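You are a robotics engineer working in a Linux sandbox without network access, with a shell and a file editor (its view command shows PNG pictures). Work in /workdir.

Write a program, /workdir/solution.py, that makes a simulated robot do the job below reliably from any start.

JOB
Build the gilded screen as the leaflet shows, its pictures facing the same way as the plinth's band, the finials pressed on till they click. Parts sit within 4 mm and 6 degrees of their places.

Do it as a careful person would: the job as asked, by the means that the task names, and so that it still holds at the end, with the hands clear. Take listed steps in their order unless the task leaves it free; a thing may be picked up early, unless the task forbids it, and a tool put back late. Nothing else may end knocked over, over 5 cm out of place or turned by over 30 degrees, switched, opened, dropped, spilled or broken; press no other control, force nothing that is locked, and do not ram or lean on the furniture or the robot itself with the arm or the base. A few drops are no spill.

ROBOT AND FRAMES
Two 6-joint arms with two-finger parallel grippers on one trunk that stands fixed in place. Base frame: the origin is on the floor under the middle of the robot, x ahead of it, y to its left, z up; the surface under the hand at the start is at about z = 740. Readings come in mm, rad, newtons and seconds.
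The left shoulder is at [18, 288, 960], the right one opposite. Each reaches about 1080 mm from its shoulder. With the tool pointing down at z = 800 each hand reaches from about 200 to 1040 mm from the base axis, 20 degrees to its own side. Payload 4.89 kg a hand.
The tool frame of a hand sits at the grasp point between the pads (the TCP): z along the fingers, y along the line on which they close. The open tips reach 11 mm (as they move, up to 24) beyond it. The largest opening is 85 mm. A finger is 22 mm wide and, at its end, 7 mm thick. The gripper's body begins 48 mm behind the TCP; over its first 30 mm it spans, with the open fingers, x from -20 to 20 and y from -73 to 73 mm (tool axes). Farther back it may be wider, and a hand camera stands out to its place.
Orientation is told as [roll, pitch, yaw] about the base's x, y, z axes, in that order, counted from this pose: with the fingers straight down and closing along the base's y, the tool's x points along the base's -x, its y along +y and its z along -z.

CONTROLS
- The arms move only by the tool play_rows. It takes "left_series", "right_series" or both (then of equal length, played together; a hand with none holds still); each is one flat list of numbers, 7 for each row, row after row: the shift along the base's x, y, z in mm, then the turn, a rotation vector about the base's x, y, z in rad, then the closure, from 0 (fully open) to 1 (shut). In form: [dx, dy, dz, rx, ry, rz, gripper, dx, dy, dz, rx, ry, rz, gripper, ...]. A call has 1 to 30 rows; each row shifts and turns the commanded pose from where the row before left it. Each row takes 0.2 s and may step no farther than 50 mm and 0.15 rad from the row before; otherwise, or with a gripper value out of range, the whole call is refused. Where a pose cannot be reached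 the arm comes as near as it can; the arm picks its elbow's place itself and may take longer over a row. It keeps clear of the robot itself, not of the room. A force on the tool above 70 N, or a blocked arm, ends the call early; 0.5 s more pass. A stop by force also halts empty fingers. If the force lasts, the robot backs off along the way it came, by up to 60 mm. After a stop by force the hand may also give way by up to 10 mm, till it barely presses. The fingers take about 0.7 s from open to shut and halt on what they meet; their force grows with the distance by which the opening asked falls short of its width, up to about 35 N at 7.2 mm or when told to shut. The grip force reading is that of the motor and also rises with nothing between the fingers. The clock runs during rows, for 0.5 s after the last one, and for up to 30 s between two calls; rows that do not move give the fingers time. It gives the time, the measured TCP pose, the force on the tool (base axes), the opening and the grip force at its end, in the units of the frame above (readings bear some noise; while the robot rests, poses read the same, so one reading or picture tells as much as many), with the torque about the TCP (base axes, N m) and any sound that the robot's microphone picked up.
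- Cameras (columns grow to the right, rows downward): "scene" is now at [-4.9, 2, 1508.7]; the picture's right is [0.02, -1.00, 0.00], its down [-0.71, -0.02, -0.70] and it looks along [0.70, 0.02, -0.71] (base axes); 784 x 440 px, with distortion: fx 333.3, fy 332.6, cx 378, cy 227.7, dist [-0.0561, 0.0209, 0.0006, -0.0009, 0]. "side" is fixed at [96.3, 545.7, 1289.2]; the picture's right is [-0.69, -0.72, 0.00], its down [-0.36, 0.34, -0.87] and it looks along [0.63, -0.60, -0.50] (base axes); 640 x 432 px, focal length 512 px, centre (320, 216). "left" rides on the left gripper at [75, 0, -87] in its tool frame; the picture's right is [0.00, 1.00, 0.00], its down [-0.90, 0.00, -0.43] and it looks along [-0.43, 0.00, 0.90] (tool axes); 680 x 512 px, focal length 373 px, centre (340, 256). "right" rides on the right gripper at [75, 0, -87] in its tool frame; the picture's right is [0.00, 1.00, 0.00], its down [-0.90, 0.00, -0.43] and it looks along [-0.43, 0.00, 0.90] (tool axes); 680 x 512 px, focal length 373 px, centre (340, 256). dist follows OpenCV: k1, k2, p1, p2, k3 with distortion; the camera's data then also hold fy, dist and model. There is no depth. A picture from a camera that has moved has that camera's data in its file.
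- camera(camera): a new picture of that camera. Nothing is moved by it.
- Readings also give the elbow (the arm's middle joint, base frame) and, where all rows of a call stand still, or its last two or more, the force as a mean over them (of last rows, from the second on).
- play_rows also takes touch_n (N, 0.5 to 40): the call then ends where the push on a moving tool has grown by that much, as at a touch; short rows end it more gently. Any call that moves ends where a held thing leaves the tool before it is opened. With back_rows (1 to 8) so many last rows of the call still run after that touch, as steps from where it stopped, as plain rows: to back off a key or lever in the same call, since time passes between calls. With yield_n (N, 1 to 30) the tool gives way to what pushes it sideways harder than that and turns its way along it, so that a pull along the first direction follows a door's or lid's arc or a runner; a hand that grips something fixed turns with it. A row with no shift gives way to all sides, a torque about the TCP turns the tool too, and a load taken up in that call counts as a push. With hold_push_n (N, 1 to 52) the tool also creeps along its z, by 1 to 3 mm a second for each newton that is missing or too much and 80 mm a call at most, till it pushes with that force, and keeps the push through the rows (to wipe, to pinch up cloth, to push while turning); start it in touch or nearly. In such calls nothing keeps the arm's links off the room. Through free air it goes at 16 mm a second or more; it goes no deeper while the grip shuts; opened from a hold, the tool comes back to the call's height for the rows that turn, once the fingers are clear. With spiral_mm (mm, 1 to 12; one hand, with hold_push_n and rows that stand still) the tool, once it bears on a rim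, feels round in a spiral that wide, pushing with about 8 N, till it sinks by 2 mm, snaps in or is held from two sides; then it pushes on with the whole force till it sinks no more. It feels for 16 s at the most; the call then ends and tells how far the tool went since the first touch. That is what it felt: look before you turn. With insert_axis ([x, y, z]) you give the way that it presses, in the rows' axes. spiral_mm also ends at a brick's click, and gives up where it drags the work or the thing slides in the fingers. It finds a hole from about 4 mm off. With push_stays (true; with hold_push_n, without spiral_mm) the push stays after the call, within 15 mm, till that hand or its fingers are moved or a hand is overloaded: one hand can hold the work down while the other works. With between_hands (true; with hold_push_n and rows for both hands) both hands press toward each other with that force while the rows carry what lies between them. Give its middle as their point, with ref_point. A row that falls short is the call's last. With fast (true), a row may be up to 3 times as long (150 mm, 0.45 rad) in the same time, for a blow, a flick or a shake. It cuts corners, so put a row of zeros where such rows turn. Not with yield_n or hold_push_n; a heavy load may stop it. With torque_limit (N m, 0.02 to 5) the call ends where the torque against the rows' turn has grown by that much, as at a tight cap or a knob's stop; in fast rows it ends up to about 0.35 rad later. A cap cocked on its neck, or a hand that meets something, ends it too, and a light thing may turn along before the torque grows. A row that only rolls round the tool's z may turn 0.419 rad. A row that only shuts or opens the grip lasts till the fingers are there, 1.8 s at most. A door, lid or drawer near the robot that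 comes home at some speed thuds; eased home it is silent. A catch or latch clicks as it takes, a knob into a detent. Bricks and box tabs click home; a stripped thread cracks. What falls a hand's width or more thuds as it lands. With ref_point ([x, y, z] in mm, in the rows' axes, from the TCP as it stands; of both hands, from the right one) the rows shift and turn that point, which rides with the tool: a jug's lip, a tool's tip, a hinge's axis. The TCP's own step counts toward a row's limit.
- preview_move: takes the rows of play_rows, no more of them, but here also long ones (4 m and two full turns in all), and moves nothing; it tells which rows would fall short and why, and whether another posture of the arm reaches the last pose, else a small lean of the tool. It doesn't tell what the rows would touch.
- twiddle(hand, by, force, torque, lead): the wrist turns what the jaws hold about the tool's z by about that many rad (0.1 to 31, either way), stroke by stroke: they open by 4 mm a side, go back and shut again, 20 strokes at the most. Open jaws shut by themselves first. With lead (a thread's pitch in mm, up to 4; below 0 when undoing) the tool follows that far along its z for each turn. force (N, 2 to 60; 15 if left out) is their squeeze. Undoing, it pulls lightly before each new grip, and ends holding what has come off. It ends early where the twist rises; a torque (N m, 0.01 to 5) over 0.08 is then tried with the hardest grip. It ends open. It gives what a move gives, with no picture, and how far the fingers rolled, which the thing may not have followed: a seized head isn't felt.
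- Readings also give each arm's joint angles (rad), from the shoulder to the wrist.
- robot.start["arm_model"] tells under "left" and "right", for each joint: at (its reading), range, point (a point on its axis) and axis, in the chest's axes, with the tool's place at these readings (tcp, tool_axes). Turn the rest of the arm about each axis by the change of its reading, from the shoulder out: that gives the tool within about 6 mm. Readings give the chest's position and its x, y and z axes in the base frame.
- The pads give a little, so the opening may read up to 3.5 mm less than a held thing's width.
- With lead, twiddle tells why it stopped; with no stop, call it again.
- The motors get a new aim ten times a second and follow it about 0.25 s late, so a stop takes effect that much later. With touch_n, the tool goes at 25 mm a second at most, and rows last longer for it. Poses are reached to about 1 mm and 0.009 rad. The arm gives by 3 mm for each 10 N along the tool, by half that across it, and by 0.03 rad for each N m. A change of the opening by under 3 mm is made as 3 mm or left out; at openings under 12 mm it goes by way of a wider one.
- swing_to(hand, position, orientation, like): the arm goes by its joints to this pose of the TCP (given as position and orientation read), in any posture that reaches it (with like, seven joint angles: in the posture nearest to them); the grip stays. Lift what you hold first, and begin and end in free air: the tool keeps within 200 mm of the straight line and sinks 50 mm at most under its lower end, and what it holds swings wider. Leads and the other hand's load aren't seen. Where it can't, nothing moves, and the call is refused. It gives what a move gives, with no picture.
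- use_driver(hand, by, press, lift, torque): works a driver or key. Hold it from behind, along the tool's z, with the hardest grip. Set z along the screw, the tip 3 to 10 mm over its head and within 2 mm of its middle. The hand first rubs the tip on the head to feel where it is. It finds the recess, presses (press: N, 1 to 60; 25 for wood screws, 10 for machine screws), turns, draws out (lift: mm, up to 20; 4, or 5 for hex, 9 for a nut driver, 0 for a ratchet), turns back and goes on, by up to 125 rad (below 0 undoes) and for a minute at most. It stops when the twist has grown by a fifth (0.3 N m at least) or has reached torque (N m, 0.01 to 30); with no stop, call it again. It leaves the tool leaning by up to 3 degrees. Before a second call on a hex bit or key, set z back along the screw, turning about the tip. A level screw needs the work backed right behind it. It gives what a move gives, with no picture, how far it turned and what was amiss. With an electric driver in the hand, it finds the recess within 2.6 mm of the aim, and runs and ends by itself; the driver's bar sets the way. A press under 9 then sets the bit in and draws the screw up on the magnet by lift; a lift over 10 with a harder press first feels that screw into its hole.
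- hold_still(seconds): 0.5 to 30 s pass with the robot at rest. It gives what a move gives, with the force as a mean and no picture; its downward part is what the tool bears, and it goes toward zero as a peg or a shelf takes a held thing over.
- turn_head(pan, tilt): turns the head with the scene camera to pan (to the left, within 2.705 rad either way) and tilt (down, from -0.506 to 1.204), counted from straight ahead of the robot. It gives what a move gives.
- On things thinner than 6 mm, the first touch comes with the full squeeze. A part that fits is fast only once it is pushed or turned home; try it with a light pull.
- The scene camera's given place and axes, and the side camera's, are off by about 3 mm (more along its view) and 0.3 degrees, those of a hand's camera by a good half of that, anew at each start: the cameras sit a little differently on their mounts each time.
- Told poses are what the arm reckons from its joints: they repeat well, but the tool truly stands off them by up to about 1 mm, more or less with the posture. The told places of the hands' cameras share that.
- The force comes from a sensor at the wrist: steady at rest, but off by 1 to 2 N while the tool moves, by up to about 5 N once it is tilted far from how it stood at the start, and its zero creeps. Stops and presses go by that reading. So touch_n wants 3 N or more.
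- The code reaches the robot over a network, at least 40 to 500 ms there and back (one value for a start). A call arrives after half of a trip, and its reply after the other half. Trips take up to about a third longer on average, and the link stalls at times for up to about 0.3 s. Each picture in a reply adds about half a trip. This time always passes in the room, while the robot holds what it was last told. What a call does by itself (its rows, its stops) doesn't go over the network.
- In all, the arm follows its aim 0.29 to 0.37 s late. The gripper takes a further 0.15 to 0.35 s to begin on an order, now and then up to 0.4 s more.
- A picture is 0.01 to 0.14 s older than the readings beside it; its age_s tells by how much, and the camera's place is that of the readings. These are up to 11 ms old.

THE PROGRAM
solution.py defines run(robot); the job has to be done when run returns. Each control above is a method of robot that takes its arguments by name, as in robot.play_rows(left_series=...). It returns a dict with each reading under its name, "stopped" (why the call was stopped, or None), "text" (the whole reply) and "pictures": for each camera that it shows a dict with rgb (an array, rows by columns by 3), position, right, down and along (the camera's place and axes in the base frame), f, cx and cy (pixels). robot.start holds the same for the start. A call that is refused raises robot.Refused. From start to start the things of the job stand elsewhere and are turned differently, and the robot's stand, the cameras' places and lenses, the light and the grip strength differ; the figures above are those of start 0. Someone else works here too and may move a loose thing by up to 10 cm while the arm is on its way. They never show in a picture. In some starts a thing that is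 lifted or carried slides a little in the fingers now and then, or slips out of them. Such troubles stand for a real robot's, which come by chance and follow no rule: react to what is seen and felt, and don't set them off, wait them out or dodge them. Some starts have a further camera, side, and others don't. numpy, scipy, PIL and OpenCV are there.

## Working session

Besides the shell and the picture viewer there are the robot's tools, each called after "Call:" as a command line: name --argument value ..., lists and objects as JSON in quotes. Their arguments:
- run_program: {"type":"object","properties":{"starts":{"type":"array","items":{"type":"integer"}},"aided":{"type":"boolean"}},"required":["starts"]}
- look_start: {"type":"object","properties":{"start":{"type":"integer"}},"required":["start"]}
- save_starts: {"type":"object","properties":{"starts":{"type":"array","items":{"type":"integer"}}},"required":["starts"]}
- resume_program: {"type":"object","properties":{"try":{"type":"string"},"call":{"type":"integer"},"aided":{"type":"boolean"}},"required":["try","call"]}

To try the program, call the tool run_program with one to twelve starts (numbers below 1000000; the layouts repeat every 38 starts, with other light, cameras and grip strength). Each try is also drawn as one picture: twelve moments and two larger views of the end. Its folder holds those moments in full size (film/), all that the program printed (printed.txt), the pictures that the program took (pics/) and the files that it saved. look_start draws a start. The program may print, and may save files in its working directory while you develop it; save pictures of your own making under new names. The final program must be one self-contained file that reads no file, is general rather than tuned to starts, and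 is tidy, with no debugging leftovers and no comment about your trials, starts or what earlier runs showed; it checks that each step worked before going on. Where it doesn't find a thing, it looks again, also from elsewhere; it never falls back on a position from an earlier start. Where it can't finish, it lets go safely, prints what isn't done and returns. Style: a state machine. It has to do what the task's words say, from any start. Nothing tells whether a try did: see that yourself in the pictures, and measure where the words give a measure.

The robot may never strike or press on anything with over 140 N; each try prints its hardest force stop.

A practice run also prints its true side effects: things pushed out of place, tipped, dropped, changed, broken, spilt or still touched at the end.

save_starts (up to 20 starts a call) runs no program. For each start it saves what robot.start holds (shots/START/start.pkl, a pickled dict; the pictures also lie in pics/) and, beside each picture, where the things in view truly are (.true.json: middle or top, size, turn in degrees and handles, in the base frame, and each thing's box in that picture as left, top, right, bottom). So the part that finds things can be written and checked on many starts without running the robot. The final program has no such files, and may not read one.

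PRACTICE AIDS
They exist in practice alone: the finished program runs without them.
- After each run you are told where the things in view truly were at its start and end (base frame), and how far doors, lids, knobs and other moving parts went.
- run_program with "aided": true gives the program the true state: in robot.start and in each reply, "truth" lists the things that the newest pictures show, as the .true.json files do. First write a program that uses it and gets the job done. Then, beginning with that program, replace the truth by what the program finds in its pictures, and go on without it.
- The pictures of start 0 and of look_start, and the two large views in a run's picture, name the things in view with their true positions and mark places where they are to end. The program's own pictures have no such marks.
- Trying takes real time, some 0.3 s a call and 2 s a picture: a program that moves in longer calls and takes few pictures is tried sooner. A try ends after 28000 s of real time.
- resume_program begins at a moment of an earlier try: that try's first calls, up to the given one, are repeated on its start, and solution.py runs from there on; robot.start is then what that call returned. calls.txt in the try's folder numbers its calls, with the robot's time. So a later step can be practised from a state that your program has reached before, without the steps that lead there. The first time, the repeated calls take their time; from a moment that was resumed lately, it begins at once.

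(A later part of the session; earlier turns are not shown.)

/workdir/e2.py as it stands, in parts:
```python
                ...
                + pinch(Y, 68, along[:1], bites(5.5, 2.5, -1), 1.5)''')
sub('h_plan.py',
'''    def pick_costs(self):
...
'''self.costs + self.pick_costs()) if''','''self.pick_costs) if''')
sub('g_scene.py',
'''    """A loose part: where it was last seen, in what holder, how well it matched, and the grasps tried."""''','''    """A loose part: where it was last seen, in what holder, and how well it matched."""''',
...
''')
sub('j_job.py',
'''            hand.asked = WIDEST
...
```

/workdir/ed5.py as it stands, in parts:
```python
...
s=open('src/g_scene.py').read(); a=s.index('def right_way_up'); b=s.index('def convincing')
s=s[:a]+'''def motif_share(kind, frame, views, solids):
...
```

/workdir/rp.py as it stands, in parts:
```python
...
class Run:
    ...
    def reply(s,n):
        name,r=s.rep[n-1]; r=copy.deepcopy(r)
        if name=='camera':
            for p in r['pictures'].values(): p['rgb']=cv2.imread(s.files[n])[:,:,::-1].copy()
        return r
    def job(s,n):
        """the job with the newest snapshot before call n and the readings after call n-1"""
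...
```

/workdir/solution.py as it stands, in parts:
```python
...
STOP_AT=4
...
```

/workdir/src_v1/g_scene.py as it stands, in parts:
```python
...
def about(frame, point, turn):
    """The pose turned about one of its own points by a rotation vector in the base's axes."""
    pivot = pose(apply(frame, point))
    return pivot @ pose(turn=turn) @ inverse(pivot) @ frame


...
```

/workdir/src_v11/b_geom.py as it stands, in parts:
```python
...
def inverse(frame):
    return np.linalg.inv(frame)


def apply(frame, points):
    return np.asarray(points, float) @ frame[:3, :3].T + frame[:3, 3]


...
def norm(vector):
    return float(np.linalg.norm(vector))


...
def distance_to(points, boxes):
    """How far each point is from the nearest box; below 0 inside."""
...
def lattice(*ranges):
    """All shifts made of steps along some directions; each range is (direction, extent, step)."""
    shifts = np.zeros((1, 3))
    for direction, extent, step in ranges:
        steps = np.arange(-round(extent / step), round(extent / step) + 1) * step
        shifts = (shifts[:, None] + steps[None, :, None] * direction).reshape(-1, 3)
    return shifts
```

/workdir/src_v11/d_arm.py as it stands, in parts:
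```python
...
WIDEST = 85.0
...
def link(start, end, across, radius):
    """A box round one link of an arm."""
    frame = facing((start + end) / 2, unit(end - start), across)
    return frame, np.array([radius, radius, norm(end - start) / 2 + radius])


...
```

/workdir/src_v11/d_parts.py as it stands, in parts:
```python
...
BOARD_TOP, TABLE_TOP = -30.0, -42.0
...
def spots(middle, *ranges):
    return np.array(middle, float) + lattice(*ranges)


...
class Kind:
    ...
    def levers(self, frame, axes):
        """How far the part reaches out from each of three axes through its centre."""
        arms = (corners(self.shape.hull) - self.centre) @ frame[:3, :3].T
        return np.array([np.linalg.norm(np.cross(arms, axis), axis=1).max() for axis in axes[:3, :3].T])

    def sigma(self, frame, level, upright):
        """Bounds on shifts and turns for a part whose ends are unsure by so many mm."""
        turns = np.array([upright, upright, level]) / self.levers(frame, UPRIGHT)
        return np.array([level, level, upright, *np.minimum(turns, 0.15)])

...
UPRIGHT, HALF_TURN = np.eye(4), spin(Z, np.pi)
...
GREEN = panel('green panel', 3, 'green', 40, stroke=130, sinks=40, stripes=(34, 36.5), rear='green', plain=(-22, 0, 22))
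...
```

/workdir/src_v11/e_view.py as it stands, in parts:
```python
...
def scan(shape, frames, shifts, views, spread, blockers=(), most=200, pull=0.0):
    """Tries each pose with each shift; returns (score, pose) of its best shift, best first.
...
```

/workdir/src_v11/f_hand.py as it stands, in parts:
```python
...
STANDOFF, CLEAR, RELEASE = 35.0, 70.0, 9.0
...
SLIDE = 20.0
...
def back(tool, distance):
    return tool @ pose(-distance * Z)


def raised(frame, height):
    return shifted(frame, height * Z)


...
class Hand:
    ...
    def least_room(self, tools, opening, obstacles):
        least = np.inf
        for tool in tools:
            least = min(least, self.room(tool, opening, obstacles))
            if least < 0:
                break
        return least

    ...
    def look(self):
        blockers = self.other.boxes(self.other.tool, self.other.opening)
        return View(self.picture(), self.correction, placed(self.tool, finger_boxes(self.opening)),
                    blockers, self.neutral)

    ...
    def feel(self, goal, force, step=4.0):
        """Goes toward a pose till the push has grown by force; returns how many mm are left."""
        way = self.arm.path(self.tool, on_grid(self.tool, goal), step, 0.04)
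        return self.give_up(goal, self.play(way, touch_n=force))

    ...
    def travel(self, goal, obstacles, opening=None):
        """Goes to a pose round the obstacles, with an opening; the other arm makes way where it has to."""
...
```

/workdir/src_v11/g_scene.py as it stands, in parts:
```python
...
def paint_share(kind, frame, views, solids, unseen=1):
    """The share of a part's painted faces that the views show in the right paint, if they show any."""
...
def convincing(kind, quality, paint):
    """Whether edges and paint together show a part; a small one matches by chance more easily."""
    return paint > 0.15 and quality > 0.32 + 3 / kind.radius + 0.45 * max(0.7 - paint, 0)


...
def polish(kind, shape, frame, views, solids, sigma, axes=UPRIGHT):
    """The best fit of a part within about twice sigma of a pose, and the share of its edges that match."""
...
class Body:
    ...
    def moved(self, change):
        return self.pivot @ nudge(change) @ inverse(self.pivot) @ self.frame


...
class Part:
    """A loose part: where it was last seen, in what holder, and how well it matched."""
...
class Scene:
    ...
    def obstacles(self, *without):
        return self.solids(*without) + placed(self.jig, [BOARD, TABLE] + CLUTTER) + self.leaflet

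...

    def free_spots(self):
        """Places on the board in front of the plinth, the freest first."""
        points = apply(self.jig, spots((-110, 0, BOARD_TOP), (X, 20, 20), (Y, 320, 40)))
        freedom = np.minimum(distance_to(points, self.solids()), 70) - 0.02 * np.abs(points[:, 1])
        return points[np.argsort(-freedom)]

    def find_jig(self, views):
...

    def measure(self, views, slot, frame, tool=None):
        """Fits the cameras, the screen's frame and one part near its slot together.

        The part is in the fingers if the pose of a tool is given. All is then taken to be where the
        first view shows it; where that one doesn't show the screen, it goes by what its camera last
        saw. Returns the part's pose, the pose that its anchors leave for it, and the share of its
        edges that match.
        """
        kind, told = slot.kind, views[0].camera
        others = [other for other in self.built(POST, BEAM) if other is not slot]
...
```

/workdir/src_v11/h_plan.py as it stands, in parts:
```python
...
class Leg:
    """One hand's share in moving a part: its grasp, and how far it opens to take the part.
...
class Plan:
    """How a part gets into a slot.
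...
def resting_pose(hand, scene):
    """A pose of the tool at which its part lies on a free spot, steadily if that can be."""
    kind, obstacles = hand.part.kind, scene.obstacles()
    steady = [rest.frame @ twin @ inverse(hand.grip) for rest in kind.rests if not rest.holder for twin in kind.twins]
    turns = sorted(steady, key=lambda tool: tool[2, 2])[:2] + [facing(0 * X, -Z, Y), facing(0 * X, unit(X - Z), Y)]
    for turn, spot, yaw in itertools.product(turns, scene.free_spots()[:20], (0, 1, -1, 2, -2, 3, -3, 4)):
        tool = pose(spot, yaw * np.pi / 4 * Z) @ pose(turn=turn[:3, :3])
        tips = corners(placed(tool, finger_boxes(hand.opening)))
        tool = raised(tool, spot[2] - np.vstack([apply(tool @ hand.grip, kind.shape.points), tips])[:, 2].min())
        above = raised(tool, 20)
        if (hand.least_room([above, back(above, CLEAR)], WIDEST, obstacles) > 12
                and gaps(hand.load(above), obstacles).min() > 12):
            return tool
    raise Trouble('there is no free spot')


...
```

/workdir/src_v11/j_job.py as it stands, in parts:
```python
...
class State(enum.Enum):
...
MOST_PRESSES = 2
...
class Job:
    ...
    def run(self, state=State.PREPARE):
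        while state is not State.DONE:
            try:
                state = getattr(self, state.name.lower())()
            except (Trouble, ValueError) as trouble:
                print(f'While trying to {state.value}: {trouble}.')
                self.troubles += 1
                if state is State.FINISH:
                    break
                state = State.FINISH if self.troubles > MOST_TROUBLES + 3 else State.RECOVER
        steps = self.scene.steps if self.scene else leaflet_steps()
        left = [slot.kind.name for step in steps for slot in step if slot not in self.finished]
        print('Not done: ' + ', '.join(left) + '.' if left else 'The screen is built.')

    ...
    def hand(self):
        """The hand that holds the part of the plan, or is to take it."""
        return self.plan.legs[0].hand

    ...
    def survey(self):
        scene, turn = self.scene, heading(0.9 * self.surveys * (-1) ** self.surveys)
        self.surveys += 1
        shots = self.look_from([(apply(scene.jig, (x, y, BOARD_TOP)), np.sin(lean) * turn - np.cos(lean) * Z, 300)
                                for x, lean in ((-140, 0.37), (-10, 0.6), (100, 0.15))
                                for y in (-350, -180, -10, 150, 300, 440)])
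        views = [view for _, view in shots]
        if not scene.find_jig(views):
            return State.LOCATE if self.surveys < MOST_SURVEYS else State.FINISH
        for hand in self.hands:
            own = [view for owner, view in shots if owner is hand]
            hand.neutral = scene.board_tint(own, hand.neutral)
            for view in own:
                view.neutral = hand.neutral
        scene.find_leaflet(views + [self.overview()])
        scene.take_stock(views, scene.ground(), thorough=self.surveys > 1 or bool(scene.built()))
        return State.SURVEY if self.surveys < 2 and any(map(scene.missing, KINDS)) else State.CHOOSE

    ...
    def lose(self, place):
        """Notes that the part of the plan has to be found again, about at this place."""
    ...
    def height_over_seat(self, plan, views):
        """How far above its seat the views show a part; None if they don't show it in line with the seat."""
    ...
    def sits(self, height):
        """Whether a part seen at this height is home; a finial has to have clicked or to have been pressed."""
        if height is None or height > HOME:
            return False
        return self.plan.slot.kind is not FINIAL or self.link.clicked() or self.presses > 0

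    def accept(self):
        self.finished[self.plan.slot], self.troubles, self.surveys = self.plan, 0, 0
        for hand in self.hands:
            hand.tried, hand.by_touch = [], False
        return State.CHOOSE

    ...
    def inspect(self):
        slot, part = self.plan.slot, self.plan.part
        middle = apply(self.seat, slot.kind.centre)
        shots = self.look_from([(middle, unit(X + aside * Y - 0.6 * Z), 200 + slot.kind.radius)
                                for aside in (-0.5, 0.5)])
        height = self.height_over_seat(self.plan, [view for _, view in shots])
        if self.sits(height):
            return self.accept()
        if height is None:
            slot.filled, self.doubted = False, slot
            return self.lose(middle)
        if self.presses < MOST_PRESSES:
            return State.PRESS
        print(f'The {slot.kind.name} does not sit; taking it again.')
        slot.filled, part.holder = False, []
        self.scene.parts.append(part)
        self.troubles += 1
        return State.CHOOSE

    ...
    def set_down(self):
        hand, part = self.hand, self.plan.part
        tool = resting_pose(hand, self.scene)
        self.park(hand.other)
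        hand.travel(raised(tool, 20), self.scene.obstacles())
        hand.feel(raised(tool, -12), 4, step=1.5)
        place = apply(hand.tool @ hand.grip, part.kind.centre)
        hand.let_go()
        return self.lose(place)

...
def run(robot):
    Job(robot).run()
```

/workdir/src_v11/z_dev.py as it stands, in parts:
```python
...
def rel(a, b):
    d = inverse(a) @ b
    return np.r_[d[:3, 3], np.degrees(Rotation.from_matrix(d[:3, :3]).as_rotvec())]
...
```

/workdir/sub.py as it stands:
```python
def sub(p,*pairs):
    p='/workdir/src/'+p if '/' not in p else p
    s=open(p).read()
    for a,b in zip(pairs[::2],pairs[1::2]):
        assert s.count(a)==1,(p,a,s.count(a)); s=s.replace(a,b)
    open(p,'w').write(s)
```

View /workdir/v/a.png

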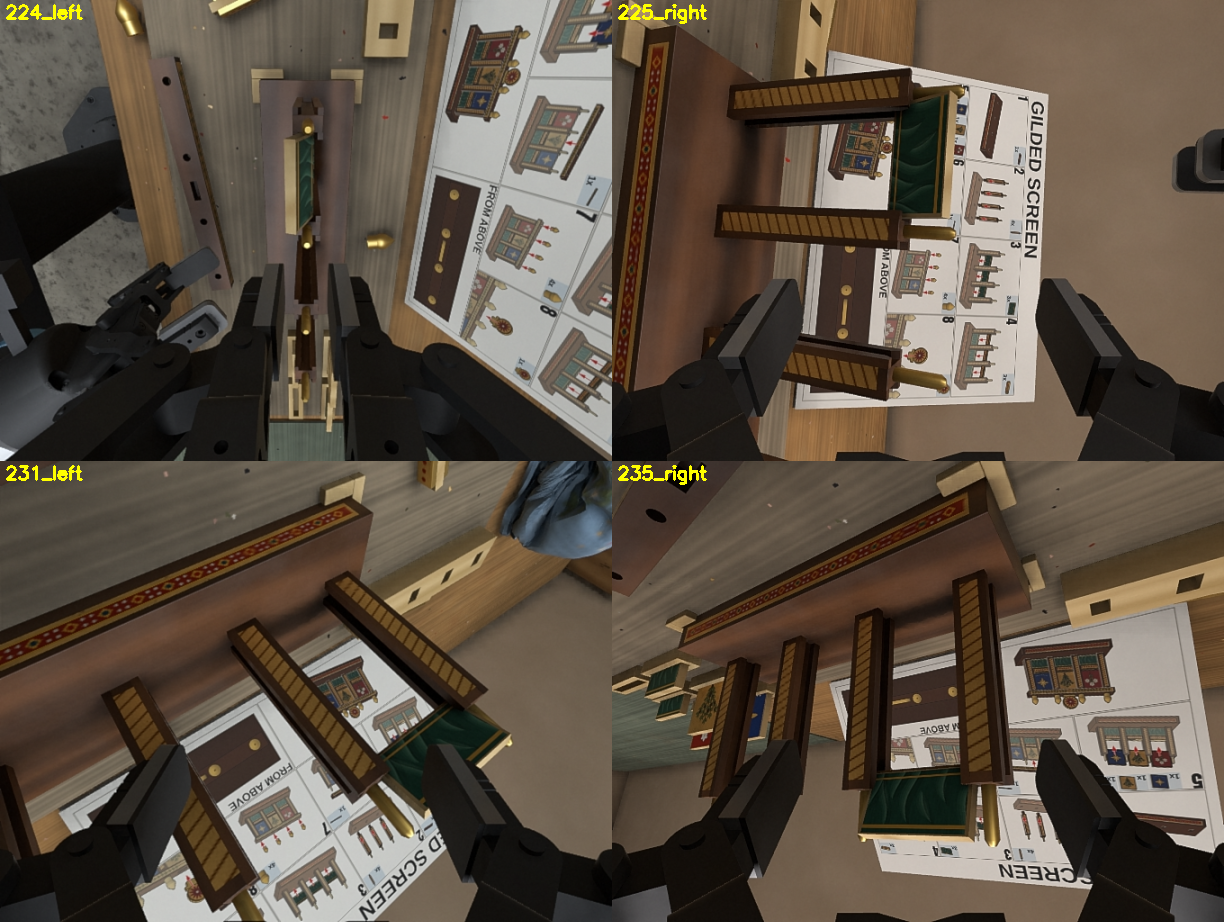

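```bash
cd /workdir && cat src/e_view.py; cat dv.py | head -40
```

```text
# ------------------------------------------------------------------ pictures

BINS = 12
SPREADS = (0, 1, 2, 3, 5)
CONTRAST = np.float32([1.2, 1.2, 1.0])
NEUTRAL = (0.08, 0.08, 4.8)

# Each paint by its gold, red and light, counted from those of the bare board.
PAINTS = {
    'gilt': lambda gold, red, light: (gold > 0.16) & (red > -0.22) & (red < 0.45),
    'pale': lambda gold, red, light: (gold > 0.05) & (red > -0.12) & (red < 0.16),
    'shiny': lambda gold, red, light: ((gold > 0.16) | (gold > 0.04) & (light > 0.2)) & (abs(red) < 0.3),
    'dark': lambda gold, red, light: (gold < -0.05) & (gold > -0.3) & (red > -0.06) & (light < 0.2),
    'green': lambda gold, red, light: (gold > 0.15) & (red < -0.2),
    'ruby': lambda gold, red, light: red > 0.25,
    'red': lambda gold, red, light: (gold < -0.15) & (red > 0.45),
    'blue': lambda gold, red, light: (gold < -0.17) & (red < 0.02)}


def sample(image, pixels):
    """Reads an image between its pixels; the last axis of pixels holds column and row."""
    flat = pixels.reshape(-1, 2).astype(np.float32) - 0.5
    rows = len(flat) // 1024 + 1
    grid = np.resize(flat, (rows, 1024, 2))
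    values = cv2.remap(image, grid, None, cv2.INTER_LINEAR, borderMode=cv2.BORDER_REPLICATE)
    return values.reshape(rows * 1024, -1)[:len(flat)].reshape(pixels.shape[:-1] + image.shape[2:])


class View:
    """One picture with its camera's pose and the boxes that stand in its way."""

    def __init__(self, picture, correction=np.eye(4), fingers=(), blockers=(), neutral=NEUTRAL):
        axes = np.stack([picture[name] for name in ('right', 'down', 'along')], 1)
        self.told = pose(picture['position'], Rotation.from_matrix(axes).as_matrix())
        self.camera, self.doubt = self.told @ correction, np.array([2, 2, 2, 0.004, 0.004, 0.005])
        self.focal = np.float32([picture['f'], picture.get('fy', picture['f'])])
        self.centre = np.float32([picture['cx'], picture['cy']])
        self.distortion = picture.get('dist')
        self.blockers = list(blockers)
        rgb = picture['rgb'].astype(np.float32)
        self.size = np.array(rgb.shape[1::-1])
        light = np.log(cv2.GaussianBlur(rgb.mean(2), (0, 0), 0.7) + 25)
        red, green, blue = cv2.split(np.log(cv2.GaussianBlur(rgb, (0, 0), 1.0) + 10))
        self.tint = cv2.merge([green - blue - 0.9 * (red - green), red - green, light])
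        self.neutral = neutral
        self.strengths = {}
        self.fingers = self.depths(fingers)

    def depths(self, boxes):
        """For every second pixel: how deep in the picture the nearest of the boxes lies."""
        grid = np.stack(np.meshgrid(*(np.arange(1, size + 1, 2) for size in self.size)), -1)
        rays = np.dstack([(grid - self.centre) / self.focal, np.ones(grid.shape[:2])]).astype(np.float32)
        depth = np.full(grid.shape[:2], np.inf, np.float32)
        for middle, half in boxes:
            camera = (inverse(middle) @ self.camera).astype(np.float32)
            ray = rays @ camera[:3, :3].T + 1e-9
            low, high = (-half - camera[:3, 3]) / ray, (half - camera[:3, 3]) / ray
            enter, leave = np.minimum(low, high).max(2), np.maximum(low, high).min(2)
            depth = np.where((0 < enter) & (enter < leave), np.minimum(depth, np.float32(enter + 0.3)), depth)
        return depth

    @property
    def eye(self):
        return self.camera[:3, 3]

    def lens(self, right, down, along):
        """The column and row at which a point appears, from its place in the camera's frame."""
        scale = 1 / np.maximum(along, 1)
        if self.distortion is not None:
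            square = np.minimum((right ** 2 + down ** 2) * scale ** 2, 4)
            scale = scale * (1 + self.distortion[0] * square + self.distortion[1] * square ** 2)
        return right * scale * self.focal[0] + self.centre[0], down * scale * self.focal[1] + self.centre[1]

    def pixels(self, points):
        return np.stack(self.lens(*points.T), 1)

    def project(self, points):
        return self.pixels(apply(inverse(self.camera), points))

    def inside(self, pixels, border=4):
        return ((pixels > border) & (pixels < self.size - border)).all(-1)

    def sees(self, points, blockers=()):
        local = apply(inverse(self.camera), points)
        pixels = self.pixels(local)
        seen = (local[:, 2] > 20) & self.inside(pixels)
        columns, rows = pixels[seen].astype(int).T
        seen[seen] = local[seen, 2] < self.fingers[rows // 2, columns // 2]
        seen[seen] = ~hidden(self.eye, points[seen], self.blockers + list(blockers))
        return seen

    def shows(self, paint, points):
        """Which of the points appear in this paint."""
        return PAINTS[paint](*(sample(self.tint, self.project(points)) - self.neutral).T)

    def outline(self, shape, frame, blockers=(), every=1):
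        """The visible edge points of a part, in its own frame, and their normals in the picture."""
        edges = shape.outline(apply(inverse(frame), self.eye), every)
        edges = edges[self.sees(apply(frame, edges[:, :3]), blockers)]
        points = apply(frame, edges[:, :3])
        run = self.project(points + edges[:, 3:] @ frame[:3, :3].T) - self.project(points)
        length = np.linalg.norm(run, axis=1)
        keep = length * np.linalg.norm(points - self.eye, axis=1) > 0.2 * self.focal[0]
        return edges[keep, :3], (run[:, ::-1] * (1, -1))[keep] / length[keep, None]

    def strength(self, spread):
        """For each direction and pixel: how clearly an edge lies within spread pixels (0 to 255).

        A map for a wide spread has half as many rows and columns.
        """
        if spread not in self.strengths:
            dx = cv2.Sobel(self.tint * CONTRAST, cv2.CV_32F, 1, 0, scale=1 / 8)
            dy = cv2.Sobel(self.tint * CONTRAST, cv2.CV_32F, 0, 1, scale=1 / 8)
            xx, xy, yy = (cv2.GaussianBlur(v.sum(2), (0, 0), 0.6) for v in (dx * dx, dx * dy, dy * dy))
            maps = []
            for angle in np.arange(BINS) * np.pi / BINS:
                cos, sin = np.float32(np.cos(angle)), np.float32(np.sin(angle))
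                across = np.maximum(cos * cos * xx + 2 * cos * sin * xy + sin * sin * yy, 0)
                edge = np.maximum(np.sqrt(across) - 1.5 * np.sqrt(np.abs(xx + yy - across)), 0) ** 2
                edge = edge / (edge + 0.035 ** 2)
                if spread:
                    edge = cv2.GaussianBlur(cv2.dilate(edge, np.ones((2 * spread + 1,) * 2)),
                                            (0, 0), 0.6 * spread)
                if spread > 1:
                    edge = cv2.resize(edge, None, fx=0.5, fy=0.5, interpolation=cv2.INTER_AREA)
                maps.append(np.pad(np.uint8(255 * edge[1:-1, 1:-1]), 1))
            self.strengths[spread] = np.stack(maps)
        return self.strengths[spread]

    def score(self, points, normals, shifts, spread):
        """For each shift of some edge points: how many of them lie within spread mm of an edge."""
        if not len(points):
            return np.zeros(len(shifts))
        local = np.float32(apply(inverse(self.camera), points).T)
        pixels = spread * self.focal[0] / local[2].mean()
        strength = self.strength(min(SPREADS, key=lambda size: abs(size - pixels)))
        bins = np.round(np.arctan2(normals[:, 1], normals[:, 0]) * BINS / np.pi).astype(np.int32) % BINS
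        seen = self.lens(*(local[:, None] + np.float32(shifts @ self.camera[:3, :3]).T[..., None]))
        _, height, width = strength.shape
        columns, rows = (np.clip(place * np.float32(width / self.size[0]), 0, size - 1).astype(np.int32)
                         for place, size in zip(seen, (width, height)))
        return strength.take((bins * height + rows) * width + columns).sum(1, np.int32) / 255

    def nearest_edges(self, pixels, normals, reach):
        """Along each normal: the offset to the likeliest edge, and how clear it is (0 to 1)."""
        offsets = np.arange(-reach - 1.5, reach + 1.6, 0.5)
        spots = pixels[:, None] + offsets[None, :, None] * normals[:, None]
        along = (normals[:, ::-1] * (1, -1))[:, None]
        profile = sum(sample(self.tint, spots + side * along) for side in (-1, 0, 1)) * CONTRAST / 3
        slope = np.linalg.norm(profile[:, 4:] - profile[:, :-4], axis=2) / 2
        left, middle, right = slope[:, :-2], slope[:, 1:-1], slope[:, 2:]
        offsets = offsets[3:-3]
        clear = middle ** 2 / (middle ** 2 + 0.03 ** 2) * ((middle >= left) & (middle > right))
        best = (clear * np.exp(-0.5 * (offsets / reach) ** 2)).argmax(1)
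        rows = np.arange(len(best))
        bend = np.minimum((left - 2 * middle + right)[rows, best], -1e-6)
        fine = np.clip(0.25 * (left - right)[rows, best] / bend, -0.25, 0.25)
        return offsets[best] + fine, clear[rows, best]


def nudge(change):
    """A small pose from a shift and a rotation vector."""
    return pose(change[:3], change[3:])


def adjust(terms, sigma, reaches):
    """Least squares on edges, near zero by sigma.

    Each term is (view, shape, blockers, relative), where relative(unknowns) is the pose of the
    shape in the frame of the view's camera. Returns the unknowns and each term's matched and
    expected number of edge points.
    """
    sigma = np.asarray(sigma, float)
    unknowns = np.zeros(len(sigma))
    for reach in reaches:
        rows, misses, weights, matches = [], [], [], []
        for view, shape, blockers, relative in terms:
            frame = relative(unknowns)
            points, normals = view.outline(shape, view.camera @ frame, blockers)
            if not len(points):
                matches.append((0.0, 0))
                continue
            pixels = view.pixels(apply(frame, points))
            miss, clear = view.nearest_edges(pixels, normals, reach)
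            moved = [view.pixels(apply(relative(unknowns + step), points))
                     for step in np.diag(sigma * 1e-3)]
            rows.append(((np.array(moved) - pixels) * normals).sum(2).T * 1e3)
            misses.append(miss)
            weights.append(clear)
            matches.append((float((clear * np.exp(-0.5 * (miss / 0.8) ** 2)).sum()), len(points)))
        if rows:
            rows, misses, weights = np.vstack(rows), np.concatenate(misses), np.concatenate(weights)
            step = np.zeros(len(sigma))
            for _ in range(4):
                robust = weights / (1 + ((misses - rows @ step) / (0.4 * reach)) ** 2) ** 2 * 2 / reach
                normal = (rows.T * robust) @ rows + np.eye(len(sigma))
                step = np.linalg.solve(normal, (rows.T * robust) @ misses - unknowns / sigma)
            unknowns = unknowns + step * sigma
    return unknowns, np.array(matches)


def refine(shape, frame, views, sigma, blockers=(), axes=np.eye(4), centre=(0, 0, 0),
           reaches=(3, 3, 2, 2, 1.5, 1.5)):
    """Fits a part's pose to pictures; returns the pose and the share of its edges that match.

    sigma bounds the shifts along and turns about the given axes (the base's by default).
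    """
    pivot = pose(apply(frame, centre), axes[:3, :3])
    rest = inverse(pivot) @ frame
    terms = [(view, shape, in_sight(view.eye, pivot[:3, 3], shape.reach, blockers),
              lambda change, seen=inverse(view.camera) @ pivot: seen @ nudge(change) @ rest)
             for view in views]
    change, matches = adjust(terms, sigma, reaches)
    return pivot @ nudge(change) @ rest, matches[:, 0].sum() / (matches[:, 1].sum() + 5)


def scan(shape, frames, shifts, views, spread, blockers=(), most=200, pull=0.0):
    """Tries each pose with each shift; returns (score, pose) of its best shift, best first.

    Each mm of shift costs pull, which settles what the pictures leave open.
    """
    found, traced = [], None
    in_way = [in_sight(view.eye, frames[0][:3, 3], shape.reach, blockers) for view in views]
    for frame in frames:
        if traced is None or np.abs(frame - traced)[:3, :3].max() > 0.17:
            traced, outlines = frame, [view.outline(shape, frame, solids, 1 + len(shape.edges) // most)
                                       for view, solids in zip(views, in_way)]
        total = sum(view.score(apply(frame, points), normals, shifts, spread)
                    for view, (points, normals) in zip(views, outlines))
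        total = total / (5 + sum(len(points) for points, _ in outlines)) - pull * np.linalg.norm(shifts, axis=1)
        found.append((total.max(), shifted(frame, shifts[total.argmax()])))
    return sorted(found, key=lambda entry: -entry[0])
"""dev helpers: load the sources, draw overlays"""
import pickle,glob,json,os,sys,time
for f in sorted(glob.glob('/workdir/src/[a-y]_*.py')): exec(compile(open(f).read(),f,'exec'))
from mont import mont
_vi=View.__init__
def _v(s,p,*a,**k): _vi(s,p,*a,**k); s.rgb=p['rgb']
View.__init__=_v
def pic(path):
    if path.endswith('.pkl'):
        r=pickle.load(open(path,'rb')); return r['pictures'][list(r['pictures'])[0]]
    p=json.load(open(path[:-4]+'.json')); p['rgb']=cv2.imread(path)[:,:,::-1].copy(); return p
def overlay(view,items,s=3,crop=True,gamma=0.7,pad=25,blockers=()):
    im=(np.power(view.rgb[:,:,::-1]/255.,gamma)*255).astype(np.uint8)
    im=cv2.resize(im,None,fx=s,fy=s,interpolation=cv2.INTER_CUBIC); allp=[]
    for sh,fr in items:
        pts,n=view.outline(sh,fr,blockers); px=view.project(apply(fr,pts)); allp.append(px)
        for u in px: cv2.circle(im,(int((u[0]*s-.5)*16),int((u[1]*s-.5)*16)),14,(255,255,0),-1,cv2.LINE_AA,4)
    allp=np.vstack(allp)
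    if crop and len(allp):
        a=np.maximum(allp.min(0)-pad,0)*s; b=(allp.max(0)+pad)*s
        im=im[int(a[1]):int(b[1]),int(a[0]):int(b[0])]
    return im
import dev
def rp(v): return dict(position=v.eye,right=v.camera[:3,0],down=v.camera[:3,1],along=v.camera[:3,2],f=v.focal[0],cx=340,cy=256,rgb=v.rgb)
def toolpose(r,side): return pose(r[side+'_position'],Rotation.from_euler('xyz',r[side+'_orientation']).as_matrix()@np.diag([-1.,1,-1]))
def rct(v,F,o,u,w,ru,rv,s,gamma=0.6,grid=10): return dev.rect(rp(v),apply(F,o),F[:3,:3]@u,F[:3,:3]@w,ru,rv,s,gamma,grid)
```

```bash
cd /workdir && cat src/b_geom.py
```

```text
# ------------------------------------------------------------------ poses and boxes

X, Y, Z = np.eye(3)
QUARTER = np.pi / 2


def pose(position=(0, 0, 0), turn=(0, 0, 0)):
    """A pose from a position and a rotation vector or matrix."""
    turn = np.asarray(turn, float)
    result = np.eye(4)
    result[:3, :3] = turn if turn.ndim == 2 else cv2.Rodrigues(turn)[0]
    result[:3, 3] = position
    return result


def spin(axis, angle):
    return pose(turn=np.asarray(axis, float) * angle)


def inverse(frame):
    return np.linalg.inv(frame)


def apply(frame, points):
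    return np.asarray(points, float) @ frame[:3, :3].T + frame[:3, 3]


def shifted(frame, shift):
    """The pose moved along the base's axes."""
    return pose(shift) @ frame


def about(frame, point, turn):
    """The pose turned about one of its own points by a rotation vector in the base's axes."""
    pivot = pose(apply(frame, point))
    return pivot @ pose(turn=turn) @ inverse(pivot) @ frame


def turn_between(start, end):
    """The rotation vector, in the base's axes, that leads from one pose to another."""
    return Rotation.from_matrix(end[:3, :3] @ start[:3, :3].T).as_rotvec()


def unit(vector):
    return vector / (np.linalg.norm(vector, axis=-1, keepdims=True) + 1e-12)


def norm(vector):
    return float(np.linalg.norm(vector))


def cross(a, b):
    """The cross product of two single vectors; much quicker than numpy's."""
    return np.array([a[1] * b[2] - a[2] * b[1], a[2] * b[0] - a[0] * b[2], a[0] * b[1] - a[1] * b[0]])


def box(x, y, z, frame=None):
    """A box, as its pose and half sizes, from its ranges along the axes of a frame."""
    ranges = np.array([x, y, z], float)
    middle = pose(ranges.mean(1))
    return (middle if frame is None else frame @ middle), np.abs(ranges[:, 1] - ranges[:, 0]) / 2


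def placed(frame, boxes):
    return [(frame @ middle, half) for middle, half in boxes]


def corners(boxes):
    signs = np.array(list(itertools.product((-1, 1), repeat=3)))
    return np.vstack([apply(middle, signs * half) for middle, half in boxes])


def in_boxes(points, boxes):
    """The points in the frame of each box (3 x boxes x points), and the half sizes."""
    frames, half = map(np.array, zip(*boxes))
    local = frames[:, :3, :3].swapaxes(1, 2) @ (points.T - frames[:, :3, 3:])
    return np.ascontiguousarray(local.swapaxes(0, 1)), half.T[..., None]


def distance_to(points, boxes):
    """How far each point is from the nearest box; below 0 inside."""
    if not boxes:
        return np.full(len(points), np.inf)
    local, half = in_boxes(points, boxes)
    beyond = np.abs(local) - half
    return (np.linalg.norm(np.maximum(beyond, 0), axis=0) + np.minimum(beyond.max(0), 0)).min(0)


def hidden(eye, points, boxes, shrink=0.15):
    """Which of the points the boxes hide from the eye."""
    if not boxes or not len(points):
        return np.zeros(len(points), bool)
    if len(points) > 2000:
        return np.concatenate([hidden(eye, half, boxes, shrink) for half in np.array_split(points, 2)])
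    local, half = in_boxes(np.vstack([eye, points]), boxes)
    pace = 1 / (local[..., 1:] - local[..., :1] + 1e-9)
    middle, depth = -local[..., :1] * pace, (half - shrink) * np.abs(pace)
    enter, leave = (middle - depth).max(0), (middle + depth).min(0)
    return (np.maximum(enter, 0) < np.minimum(leave, 1)).any(0)


def in_sight(eye, point, radius, boxes):
    """Those boxes that may hide something within radius of a point."""
    if not boxes:
        return []
    local, half = in_boxes(np.linspace(eye, point, int(norm(point - eye) / 20) + 2), boxes)
    near = (np.abs(local) - half).max(0).min(1) < radius + 10
    return [solid for solid, keep in zip(boxes, near) if keep]


def gaps(movers, obstacles):
    """How far each moving box is at least from the nearest obstacle; below 0 where they overlap."""
    (first, half), (second, other) = (map(np.array, zip(*boxes)) for boxes in (movers, obstacles))
    turn = first[:, None, :3, :3].swapaxes(2, 3) @ second[:, :3, :3]
    apart = (second[:, :3, 3] - first[:, None, :3, 3]) @ first[:, :3, :3]
    half, other = np.broadcast_arrays(half[:, None], other)
    result = np.full(apart.shape[:2], -np.inf)
    for beyond in (np.abs(apart) - half - np.einsum('abij,abj->abi', np.abs(turn), other),
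                   np.abs(np.einsum('abi,abij->abj', apart, turn)) - other
                   - np.einsum('abi,abij->abj', half, np.abs(turn))):
        result = np.maximum(result, np.linalg.norm(np.maximum(beyond, 0), axis=2)
                            + np.minimum(beyond.max(2), 0))
    near = result < 25
    axes = unit(np.cross(np.eye(3)[:, None], turn[near].swapaxes(1, 2)[:, None]).reshape(-1, 9, 3))
    beyond = (np.abs(axes @ apart[near][..., None]) - np.abs(axes) @ half[near][..., None]
              - np.abs(axes @ turn[near]) @ other[near][..., None])[..., 0]
    beyond[np.linalg.norm(axes, axis=2) < 0.5] = -np.inf
    result[near] = np.maximum(result[near], beyond.max(1, initial=-np.inf))
    return result.min(1)


def facing(position, along, across):
    """The pose whose z points along one direction, with its y as near as can be to another."""
    side = unit(cross(across, along))
    return pose(position, np.stack([side, cross(along, side), along], 1))


def heading(angle):
    return np.array([np.cos(angle), np.sin(angle), 0.0])


def angle_between(first, second):
    return float(np.arccos(np.clip(first @ second, -1, 1)))


def lattice(*ranges):
    """All shifts made of steps along some directions; each range is (direction, extent, step)."""
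    shifts = np.zeros((1, 3))
    for direction, extent, step in ranges:
        steps = np.arange(-round(extent / step), round(extent / step) + 1) * step
        shifts = (shifts[:, None] + steps[None, :, None] * direction).reshape(-1, 3)
    return shifts
```

```bash
cd /workdir && cat > ed8.py <<'E'
from sub import sub
sub('g_scene.py', '''    def measure(self, views, slot, frame, tool=None):
''', '''    def find_caught(self, slot, twin, views):
        """The pose of a part that the views show caught askew on its way into a slot, or None."""
        kind, seat, solids = slot.kind, self.jig @ slot.seat @ twin, self.solids(slot)
        turns = lattice(*((axis, min(0.4, 16 / lever), 3 / lever) for axis, lever in zip((X, Y), kind.levers(seat, seat))))
        shifts, fits = lattice((X, 12, 2), (Y, 6, 2), (Z, 8, 2)), []
        for height in np.arange(10, kind.stroke + 12, 16):
            frames = [about(raised(seat, height), kind.centre, turn) for turn in turns]
            rough = scan(kind.shape, frames, shifts, views, 1.5, solids)[0][1]
            frame, quality = polish(kind, kind.shape, rough, views, solids, kind.sigma(rough, 2, 2))
            paint = paint_share(kind, frame, views, solids, unseen=0)
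            fits.append((quality, paint, frame))
        return fits

    def measure(self, views, slot, frame, tool=None):
''')
E
PYTHONPATH=. python ed8.py; cat > t95.py <<'E'
from rp import *
r=Run('030_start199'); r0=Run('029_start199')
j=r0.job(189); s=j.scene
def view(n):
    for name,x in r.rep[:n-1]: j.link.readings.update(x)
    p=r.reply(n)['pictures']; side=list(p)[0]; h=j.hands[side=='right']; h.picture=lambda: p[side]
    return h.look()
s.parts = [p for p in s.parts if not (p.kind is GREEN and norm(apply(inverse(s.jig), p.centre)[:2] - (-14.7, -344.6)) < 10)]
for ns in ((8,11),(1,2)):
  vs=[view(n) for n in ns]
  slot=s.steps[1][2]; s.measure(vs,slot,s.jig@slot.seat)
  for slot in s.steps[1][::-1][:2]+s.steps[2][1:]+s.steps[3][1:2]+s.steps[4]:
    t=time.time(); f=s.find_caught(slot,UPRIGHT,vs); print(slot.kind.name,slot.seat[1,3],round(time.time()-t))
    for q,p,fr in sorted(f,key=lambda x:-x[0]-.5*x[1])[:3]: print('   ',round(q,2),round(p,2),rel(s.jig@slot.seat,fr).round(1))
E
OMP_NUM_THREADS=1 python t95.py
```

```text
green panel 82.0 2
    0.66 1.0 [ 3.500e+00  3.000e-01  1.203e+02  1.000e-01 -2.220e+01  2.000e-01]
    0.66 1.0 [ 3.600e+00  3.000e-01  1.203e+02  1.000e-01 -2.220e+01  2.000e-01]
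    0.32 0.55 [ -5.5  -3.9 131.  -18.6   5.7   0.6]
green panel 0.0 2
    0.57 0.0 [ 18.3  -4.2  25.   -1.  -40.2  -0.7]
    0.53 0.0 [-2.6 -2.7  2.9  0.5 29.2 -0. ]
    0.34 0.0 [ 1.7  3.1 54.   7.9 18.9  9.2]
rail 0.0 1
    0.45 0.0 [ 14.4  -2.1   5.6  -1.3 -34.8  -1.6]
    0.31 0.0 [10.6  2.6 52.1 19.6 -0.7 -0.2]
    0.3 0.02 [ 8.7 -0.2 33.9 14.5  0.4  3.4]
rail 82.0 1
    0.72 0.0 [ 26.2  -5.6   3.4  -8.5 -60.8  -5.8]
    0.56 0.13 [ 9.1  1.5 64.3  0.2 -6.2  1.5]
    0.59 0.0 [ 2.7 -0.  65.8 -0.1  0.5 -1.7]
olive panel 0.0 1
    0.4 0.03 [-11.3  -6.7  -2.8  -6.6  18.1  -9.8]
    0.24 0.0 [14.2  4.9 35.1 11.1 -4.7  0.6]
    0.23 0.0 [ 14.7   8.2  36.2   4.  -10.6  -0.6]
beam 0.0 0
    0.32 0 [10.9 -2.2  1.  -5.3  8.  -0.2]
    0.19 0 [13.9 -3.4 28.1 -0.7  0.2 -3. ]
green panel 82.0 2
    0.68 0.97 [  4.5   1.2 119.9   0.4 -23.    0.6]
    0.58 1.0 [-4.700e+00  4.000e-01  1.117e+02 -1.500e+00  5.400e+00  1.000e-01]
    0.46 0.4 [-3.4  0.6 26.9  7.  20.6  0.9]
green panel 0.0 2
    0.59 0.0 [ 11.8   1.4  35.7   1.6 -17.9   0.8]
    0.54 0.0 [-5.4  5.2 82.2  0.3  9.  -0.6]
    0.54 0.0 [-5.4  5.2 82.2  0.3  9.  -0.6]
rail 0.0 1
    0.57 0.0 [ 0.5  3.1 76.3 -1.1 -0.  -3.3]
    0.53 0.03 [  2.7   1.6  28.7  -0.6 -11.1  -0.9]
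    0.47 0.0 [ 0.4  4.2 85.8 14.9 -0.1 -3.1]
rail 82.0 1
    0.57 0.26 [  5.9  -5.7  28.2   0.3 -27.8  -0. ]
    0.49 0.24 [-2.1 -7.6 30.1 -2.3 -1.3 -0.5]
    0.51 0.11 [-1.4  0.4 66.1 -0.  16.1 -0.5]
olive panel 0.0 2
    0.53 0.0 [ 5.6 -4.2 34.3 -0.  -4.1 -0.7]
    0.52 0.0 [ 5.6 -4.2 34.3 -0.  -4.1 -0.7]
    0.43 0.06 [ 7.6 -1.5  6.8 -7.9 -9.6 -2.6]
beam 0.0 1
    0.37 0.44 [-2.   7.3 17.3  0.2  3.8 -0.2]
    0.35 0.41 [-3.5  7.3 20.7  2.   9.2 -0.1]
```

```bash
cd /workdir && cp src_v11/g_scene.py src/g_scene.py && cat > ed8.py <<'E'
from sub import sub
sub('g_scene.py', '''    def measure(self, views, slot, frame, tool=None):
''', '''    def find_caught(self, part, slot, twin, views):
        """Looks for a part that is caught askew on its way into a slot; tells whether the views show it."""
        kind, seat, solids = part.kind, self.jig @ slot.seat @ twin, self.solids(slot)
        levers, shifts, fits = kind.levers(seat, seat), lattice((X, 12, 2), (Y, 6, 2), (Z, 8, 2)), []
        turns = lattice(*((axis, min(0.4, 16 / lever), 3 / lever) for axis, lever in zip((X, Y), levers)))
        for height in np.arange(10, kind.stroke + 12, 16):
            frames = [about(raised(seat, height), kind.centre, turn) for turn in turns]
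            frame = scan(kind.shape, frames, shifts, views, 1.5, solids)[0][1]
            frame, quality = polish(kind, kind.shape, frame, views, solids, kind.sigma(frame, 2, 2))
            paint = paint_share(kind, frame, views, solids, unseen=0)
            if paint > 0.6 and convincing(kind, quality - 0.1, paint):
                fits.append((quality, frame))
        _, part.pose = max(fits, key=lambda fit: fit[0], default=(0, seat))
        return kind.moved(seat, part.pose) > 8

    def measure(self, views, slot, frame, tool=None):
''',
'''    def free_spots(self):
        """Places on the board in front of the plinth, the freest first."""
        points = apply(self.jig, spots((-110, 0, BOARD_TOP), (X, 20, 20), (Y, 320, 40)))
        freedom = np.minimum(distance_to(points, self.solids()), 70) - 0.02 * np.abs(points[:, 1])
        return points[np.argsort(-freedom)]
''','''    def free_spots(self):
        """Places on the board in front of the plinth, the freest first."""
        points = apply(self.jig, spots((-110, 0, BOARD_TOP), (X, 20, 20), (Y, 320, 40)))
        freedom = np.minimum(distance_to(points, self.solids()), 70) - 0.02 * np.abs(points[:, 1])
        return points[np.argsort(-freedom)]
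''')
sub('j_job.py', '''        height = self.height_over_seat(self.plan, [view for _, view in shots])
        if self.sits(height):
            return self.accept()
        if height is None:
            slot.filled, self.doubted = False, slot
            return self.lose(middle)
        if self.presses < MOST_PRESSES:
            return State.PRESS
''', '''        views = [view for _, view in shots]
        height = self.height_over_seat(self.plan, views)
        if self.sits(height):
            return self.accept()
        if height is None and not self.scene.find_caught(part, slot, self.plan.twin, views):
            slot.filled, self.doubted = False, slot
            return self.lose(middle)
        foot = apply(part.pose, part.kind.sole).mean(0) - self.seat[:3, 3]
        if self.presses < MOST_PRESSES and norm(foot[:2]) < 5:
            return State.PRESS
''', '''print('Not done: ' + ''', '''print('Not done, or not seen in place: ' + ''',
'''        hand.travel(raised(tool, 20), self.scene.obstacles())
''','''        hand.travel(raised(tool, 15 + SLIDE), self.scene.obstacles())
''', '''hand.feel(raised(tool, -12), 4, step=1.5)''', '''hand.feel(raised(tool, -12), 4, step=2)''')
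sub('h_plan.py','''        above = raised(tool, 20)
        if (hand.least_room([above, back(above, CLEAR)], WIDEST, obstacles) > 12
''','''        above = raised(tool, 20)
        if (hand.least_room([above, raised(above, SLIDE), back(above, CLEAR)], WIDEST, obstacles) > 12
''')
E
PYTHONPATH=. python ed8.py; cat > x6.py <<'E'
def experiment(job):
    global STOP_AT
    s = job.scene; slot = [x for x in s.steps[1] if x.seat[1, 3] > 50][0]
    for h in job.hands: h.asked = h.opening
    job.plan = Plan(0, Part(GREEN, s.jig @ slot.seat), slot, [Leg(job.hands[0], GREEN.grasps[0], 30)], UPRIGHT, 34)
    job.hands[0].grip = inverse(GREEN.grasps[0].tool)
    s.parts = [p for p in s.parts if not (p.kind is GREEN and norm(apply(inverse(s.jig), p.centre)[:2] - (-14.7, -344.6)) < 10)]
    slot.filled = True; job.seat = s.jig @ slot.seat; STOP_AT = 5
    try: job.run(State.CHECK)
    except Stop: pass
E
python build.py dev stop=4 resume=029_start199:166 exp=x6.py
```

```text
(no output)
```

Call:
resume_program --try "029_start199" --call 188

```text
start 199: the program ran to its end; ended at 686 s after 76 calls; force stops 0; side effects: none; picture: runs/031_start199/film.png
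truly, at the start (base frame, mm): grooved post middle [644.0, 465.0, 848.0], turned -90.0 degrees; grooved post middle [644.0, 410.0, 848.0], turned -90.0 degrees; grooved post middle [644.0, 355.0, 848.0], turned -90.0 degrees; grooved post middle [644.0, 300.0, 848.0], turned -90.0 degrees; short green panel middle [604.0, -240.0, 776.0], turned -90.0 degrees; gilded rail middle [681.0, 381.0, 760.0], turned 82.0 degrees; short green panel middle [549.0, -140.0, 776.0], turned -90.0 degrees; gilded rail middle [499.0, 332.0, 760.0], turned 22.0 degrees; short green panel middle [549.0, -240.0, 776.0], turned -90.0 degrees; gilded rail middle [503.0, 401.0, 760.0], turned -107.0 degrees; lily panel middle [659.0, -240.0, 792.0], turned -90.0 degrees; olive panel middle [604.0, -140.0, 792.0], turned -90.0 degrees; star panel middle [659.0, -140.0, 792.0], turned -90.0 degrees; top beam middle [429.0, 131.0, 761.0], turned 97.0 degrees; sun crest middle [489.0, -240.0, 789.0], turned -90.0 degrees; acorn finial middle [403.0, 535.0, 750.0], turned 112.0 degrees
truly, at the end (base frame, mm): grooved post middle [576.0, 368.0, 763.0], turned -23.0 degrees; grooved post middle [519.0, 47.0, 793.0], turned 178.0 degrees; grooved post middle [564.0, -18.0, 852.0], turned -89.0 degrees; grooved post middle [564.0, 64.0, 852.0], turned 90.0 degrees; short green panel middle [604.0, -240.0, 776.0], turned -90.0 degrees; gilded rail middle [681.0, 381.0, 760.0], turned 82.0 degrees; short green panel middle [549.0, -140.0, 776.0], turned -90.0 degrees; gilded rail middle [498.0, 334.0, 760.0], turned 22.0 degrees; short green panel middle [565.0, 188.0, 802.0], turned -91.0 degrees; gilded rail middle [499.0, 415.0, 760.0], turned -110.0 degrees; lily panel middle [659.0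, -240.0, 792.0], turned -90.0 degrees; olive panel middle [604.0, -140.0, 792.0], turned -90.0 degrees; star panel middle [659.0, -140.0, 792.0], turned -90.0 degrees; top beam middle [429.0, 131.0, 761.0], turned 97.0 degrees; sun crest middle [489.0, -240.0, 789.0], turned -90.0 degrees; acorn finial middle [403.0, 535.0, 750.0], turned 112.0 degrees
built 5 calls 76 t 686 real 291 cpu 81 MB 192
```

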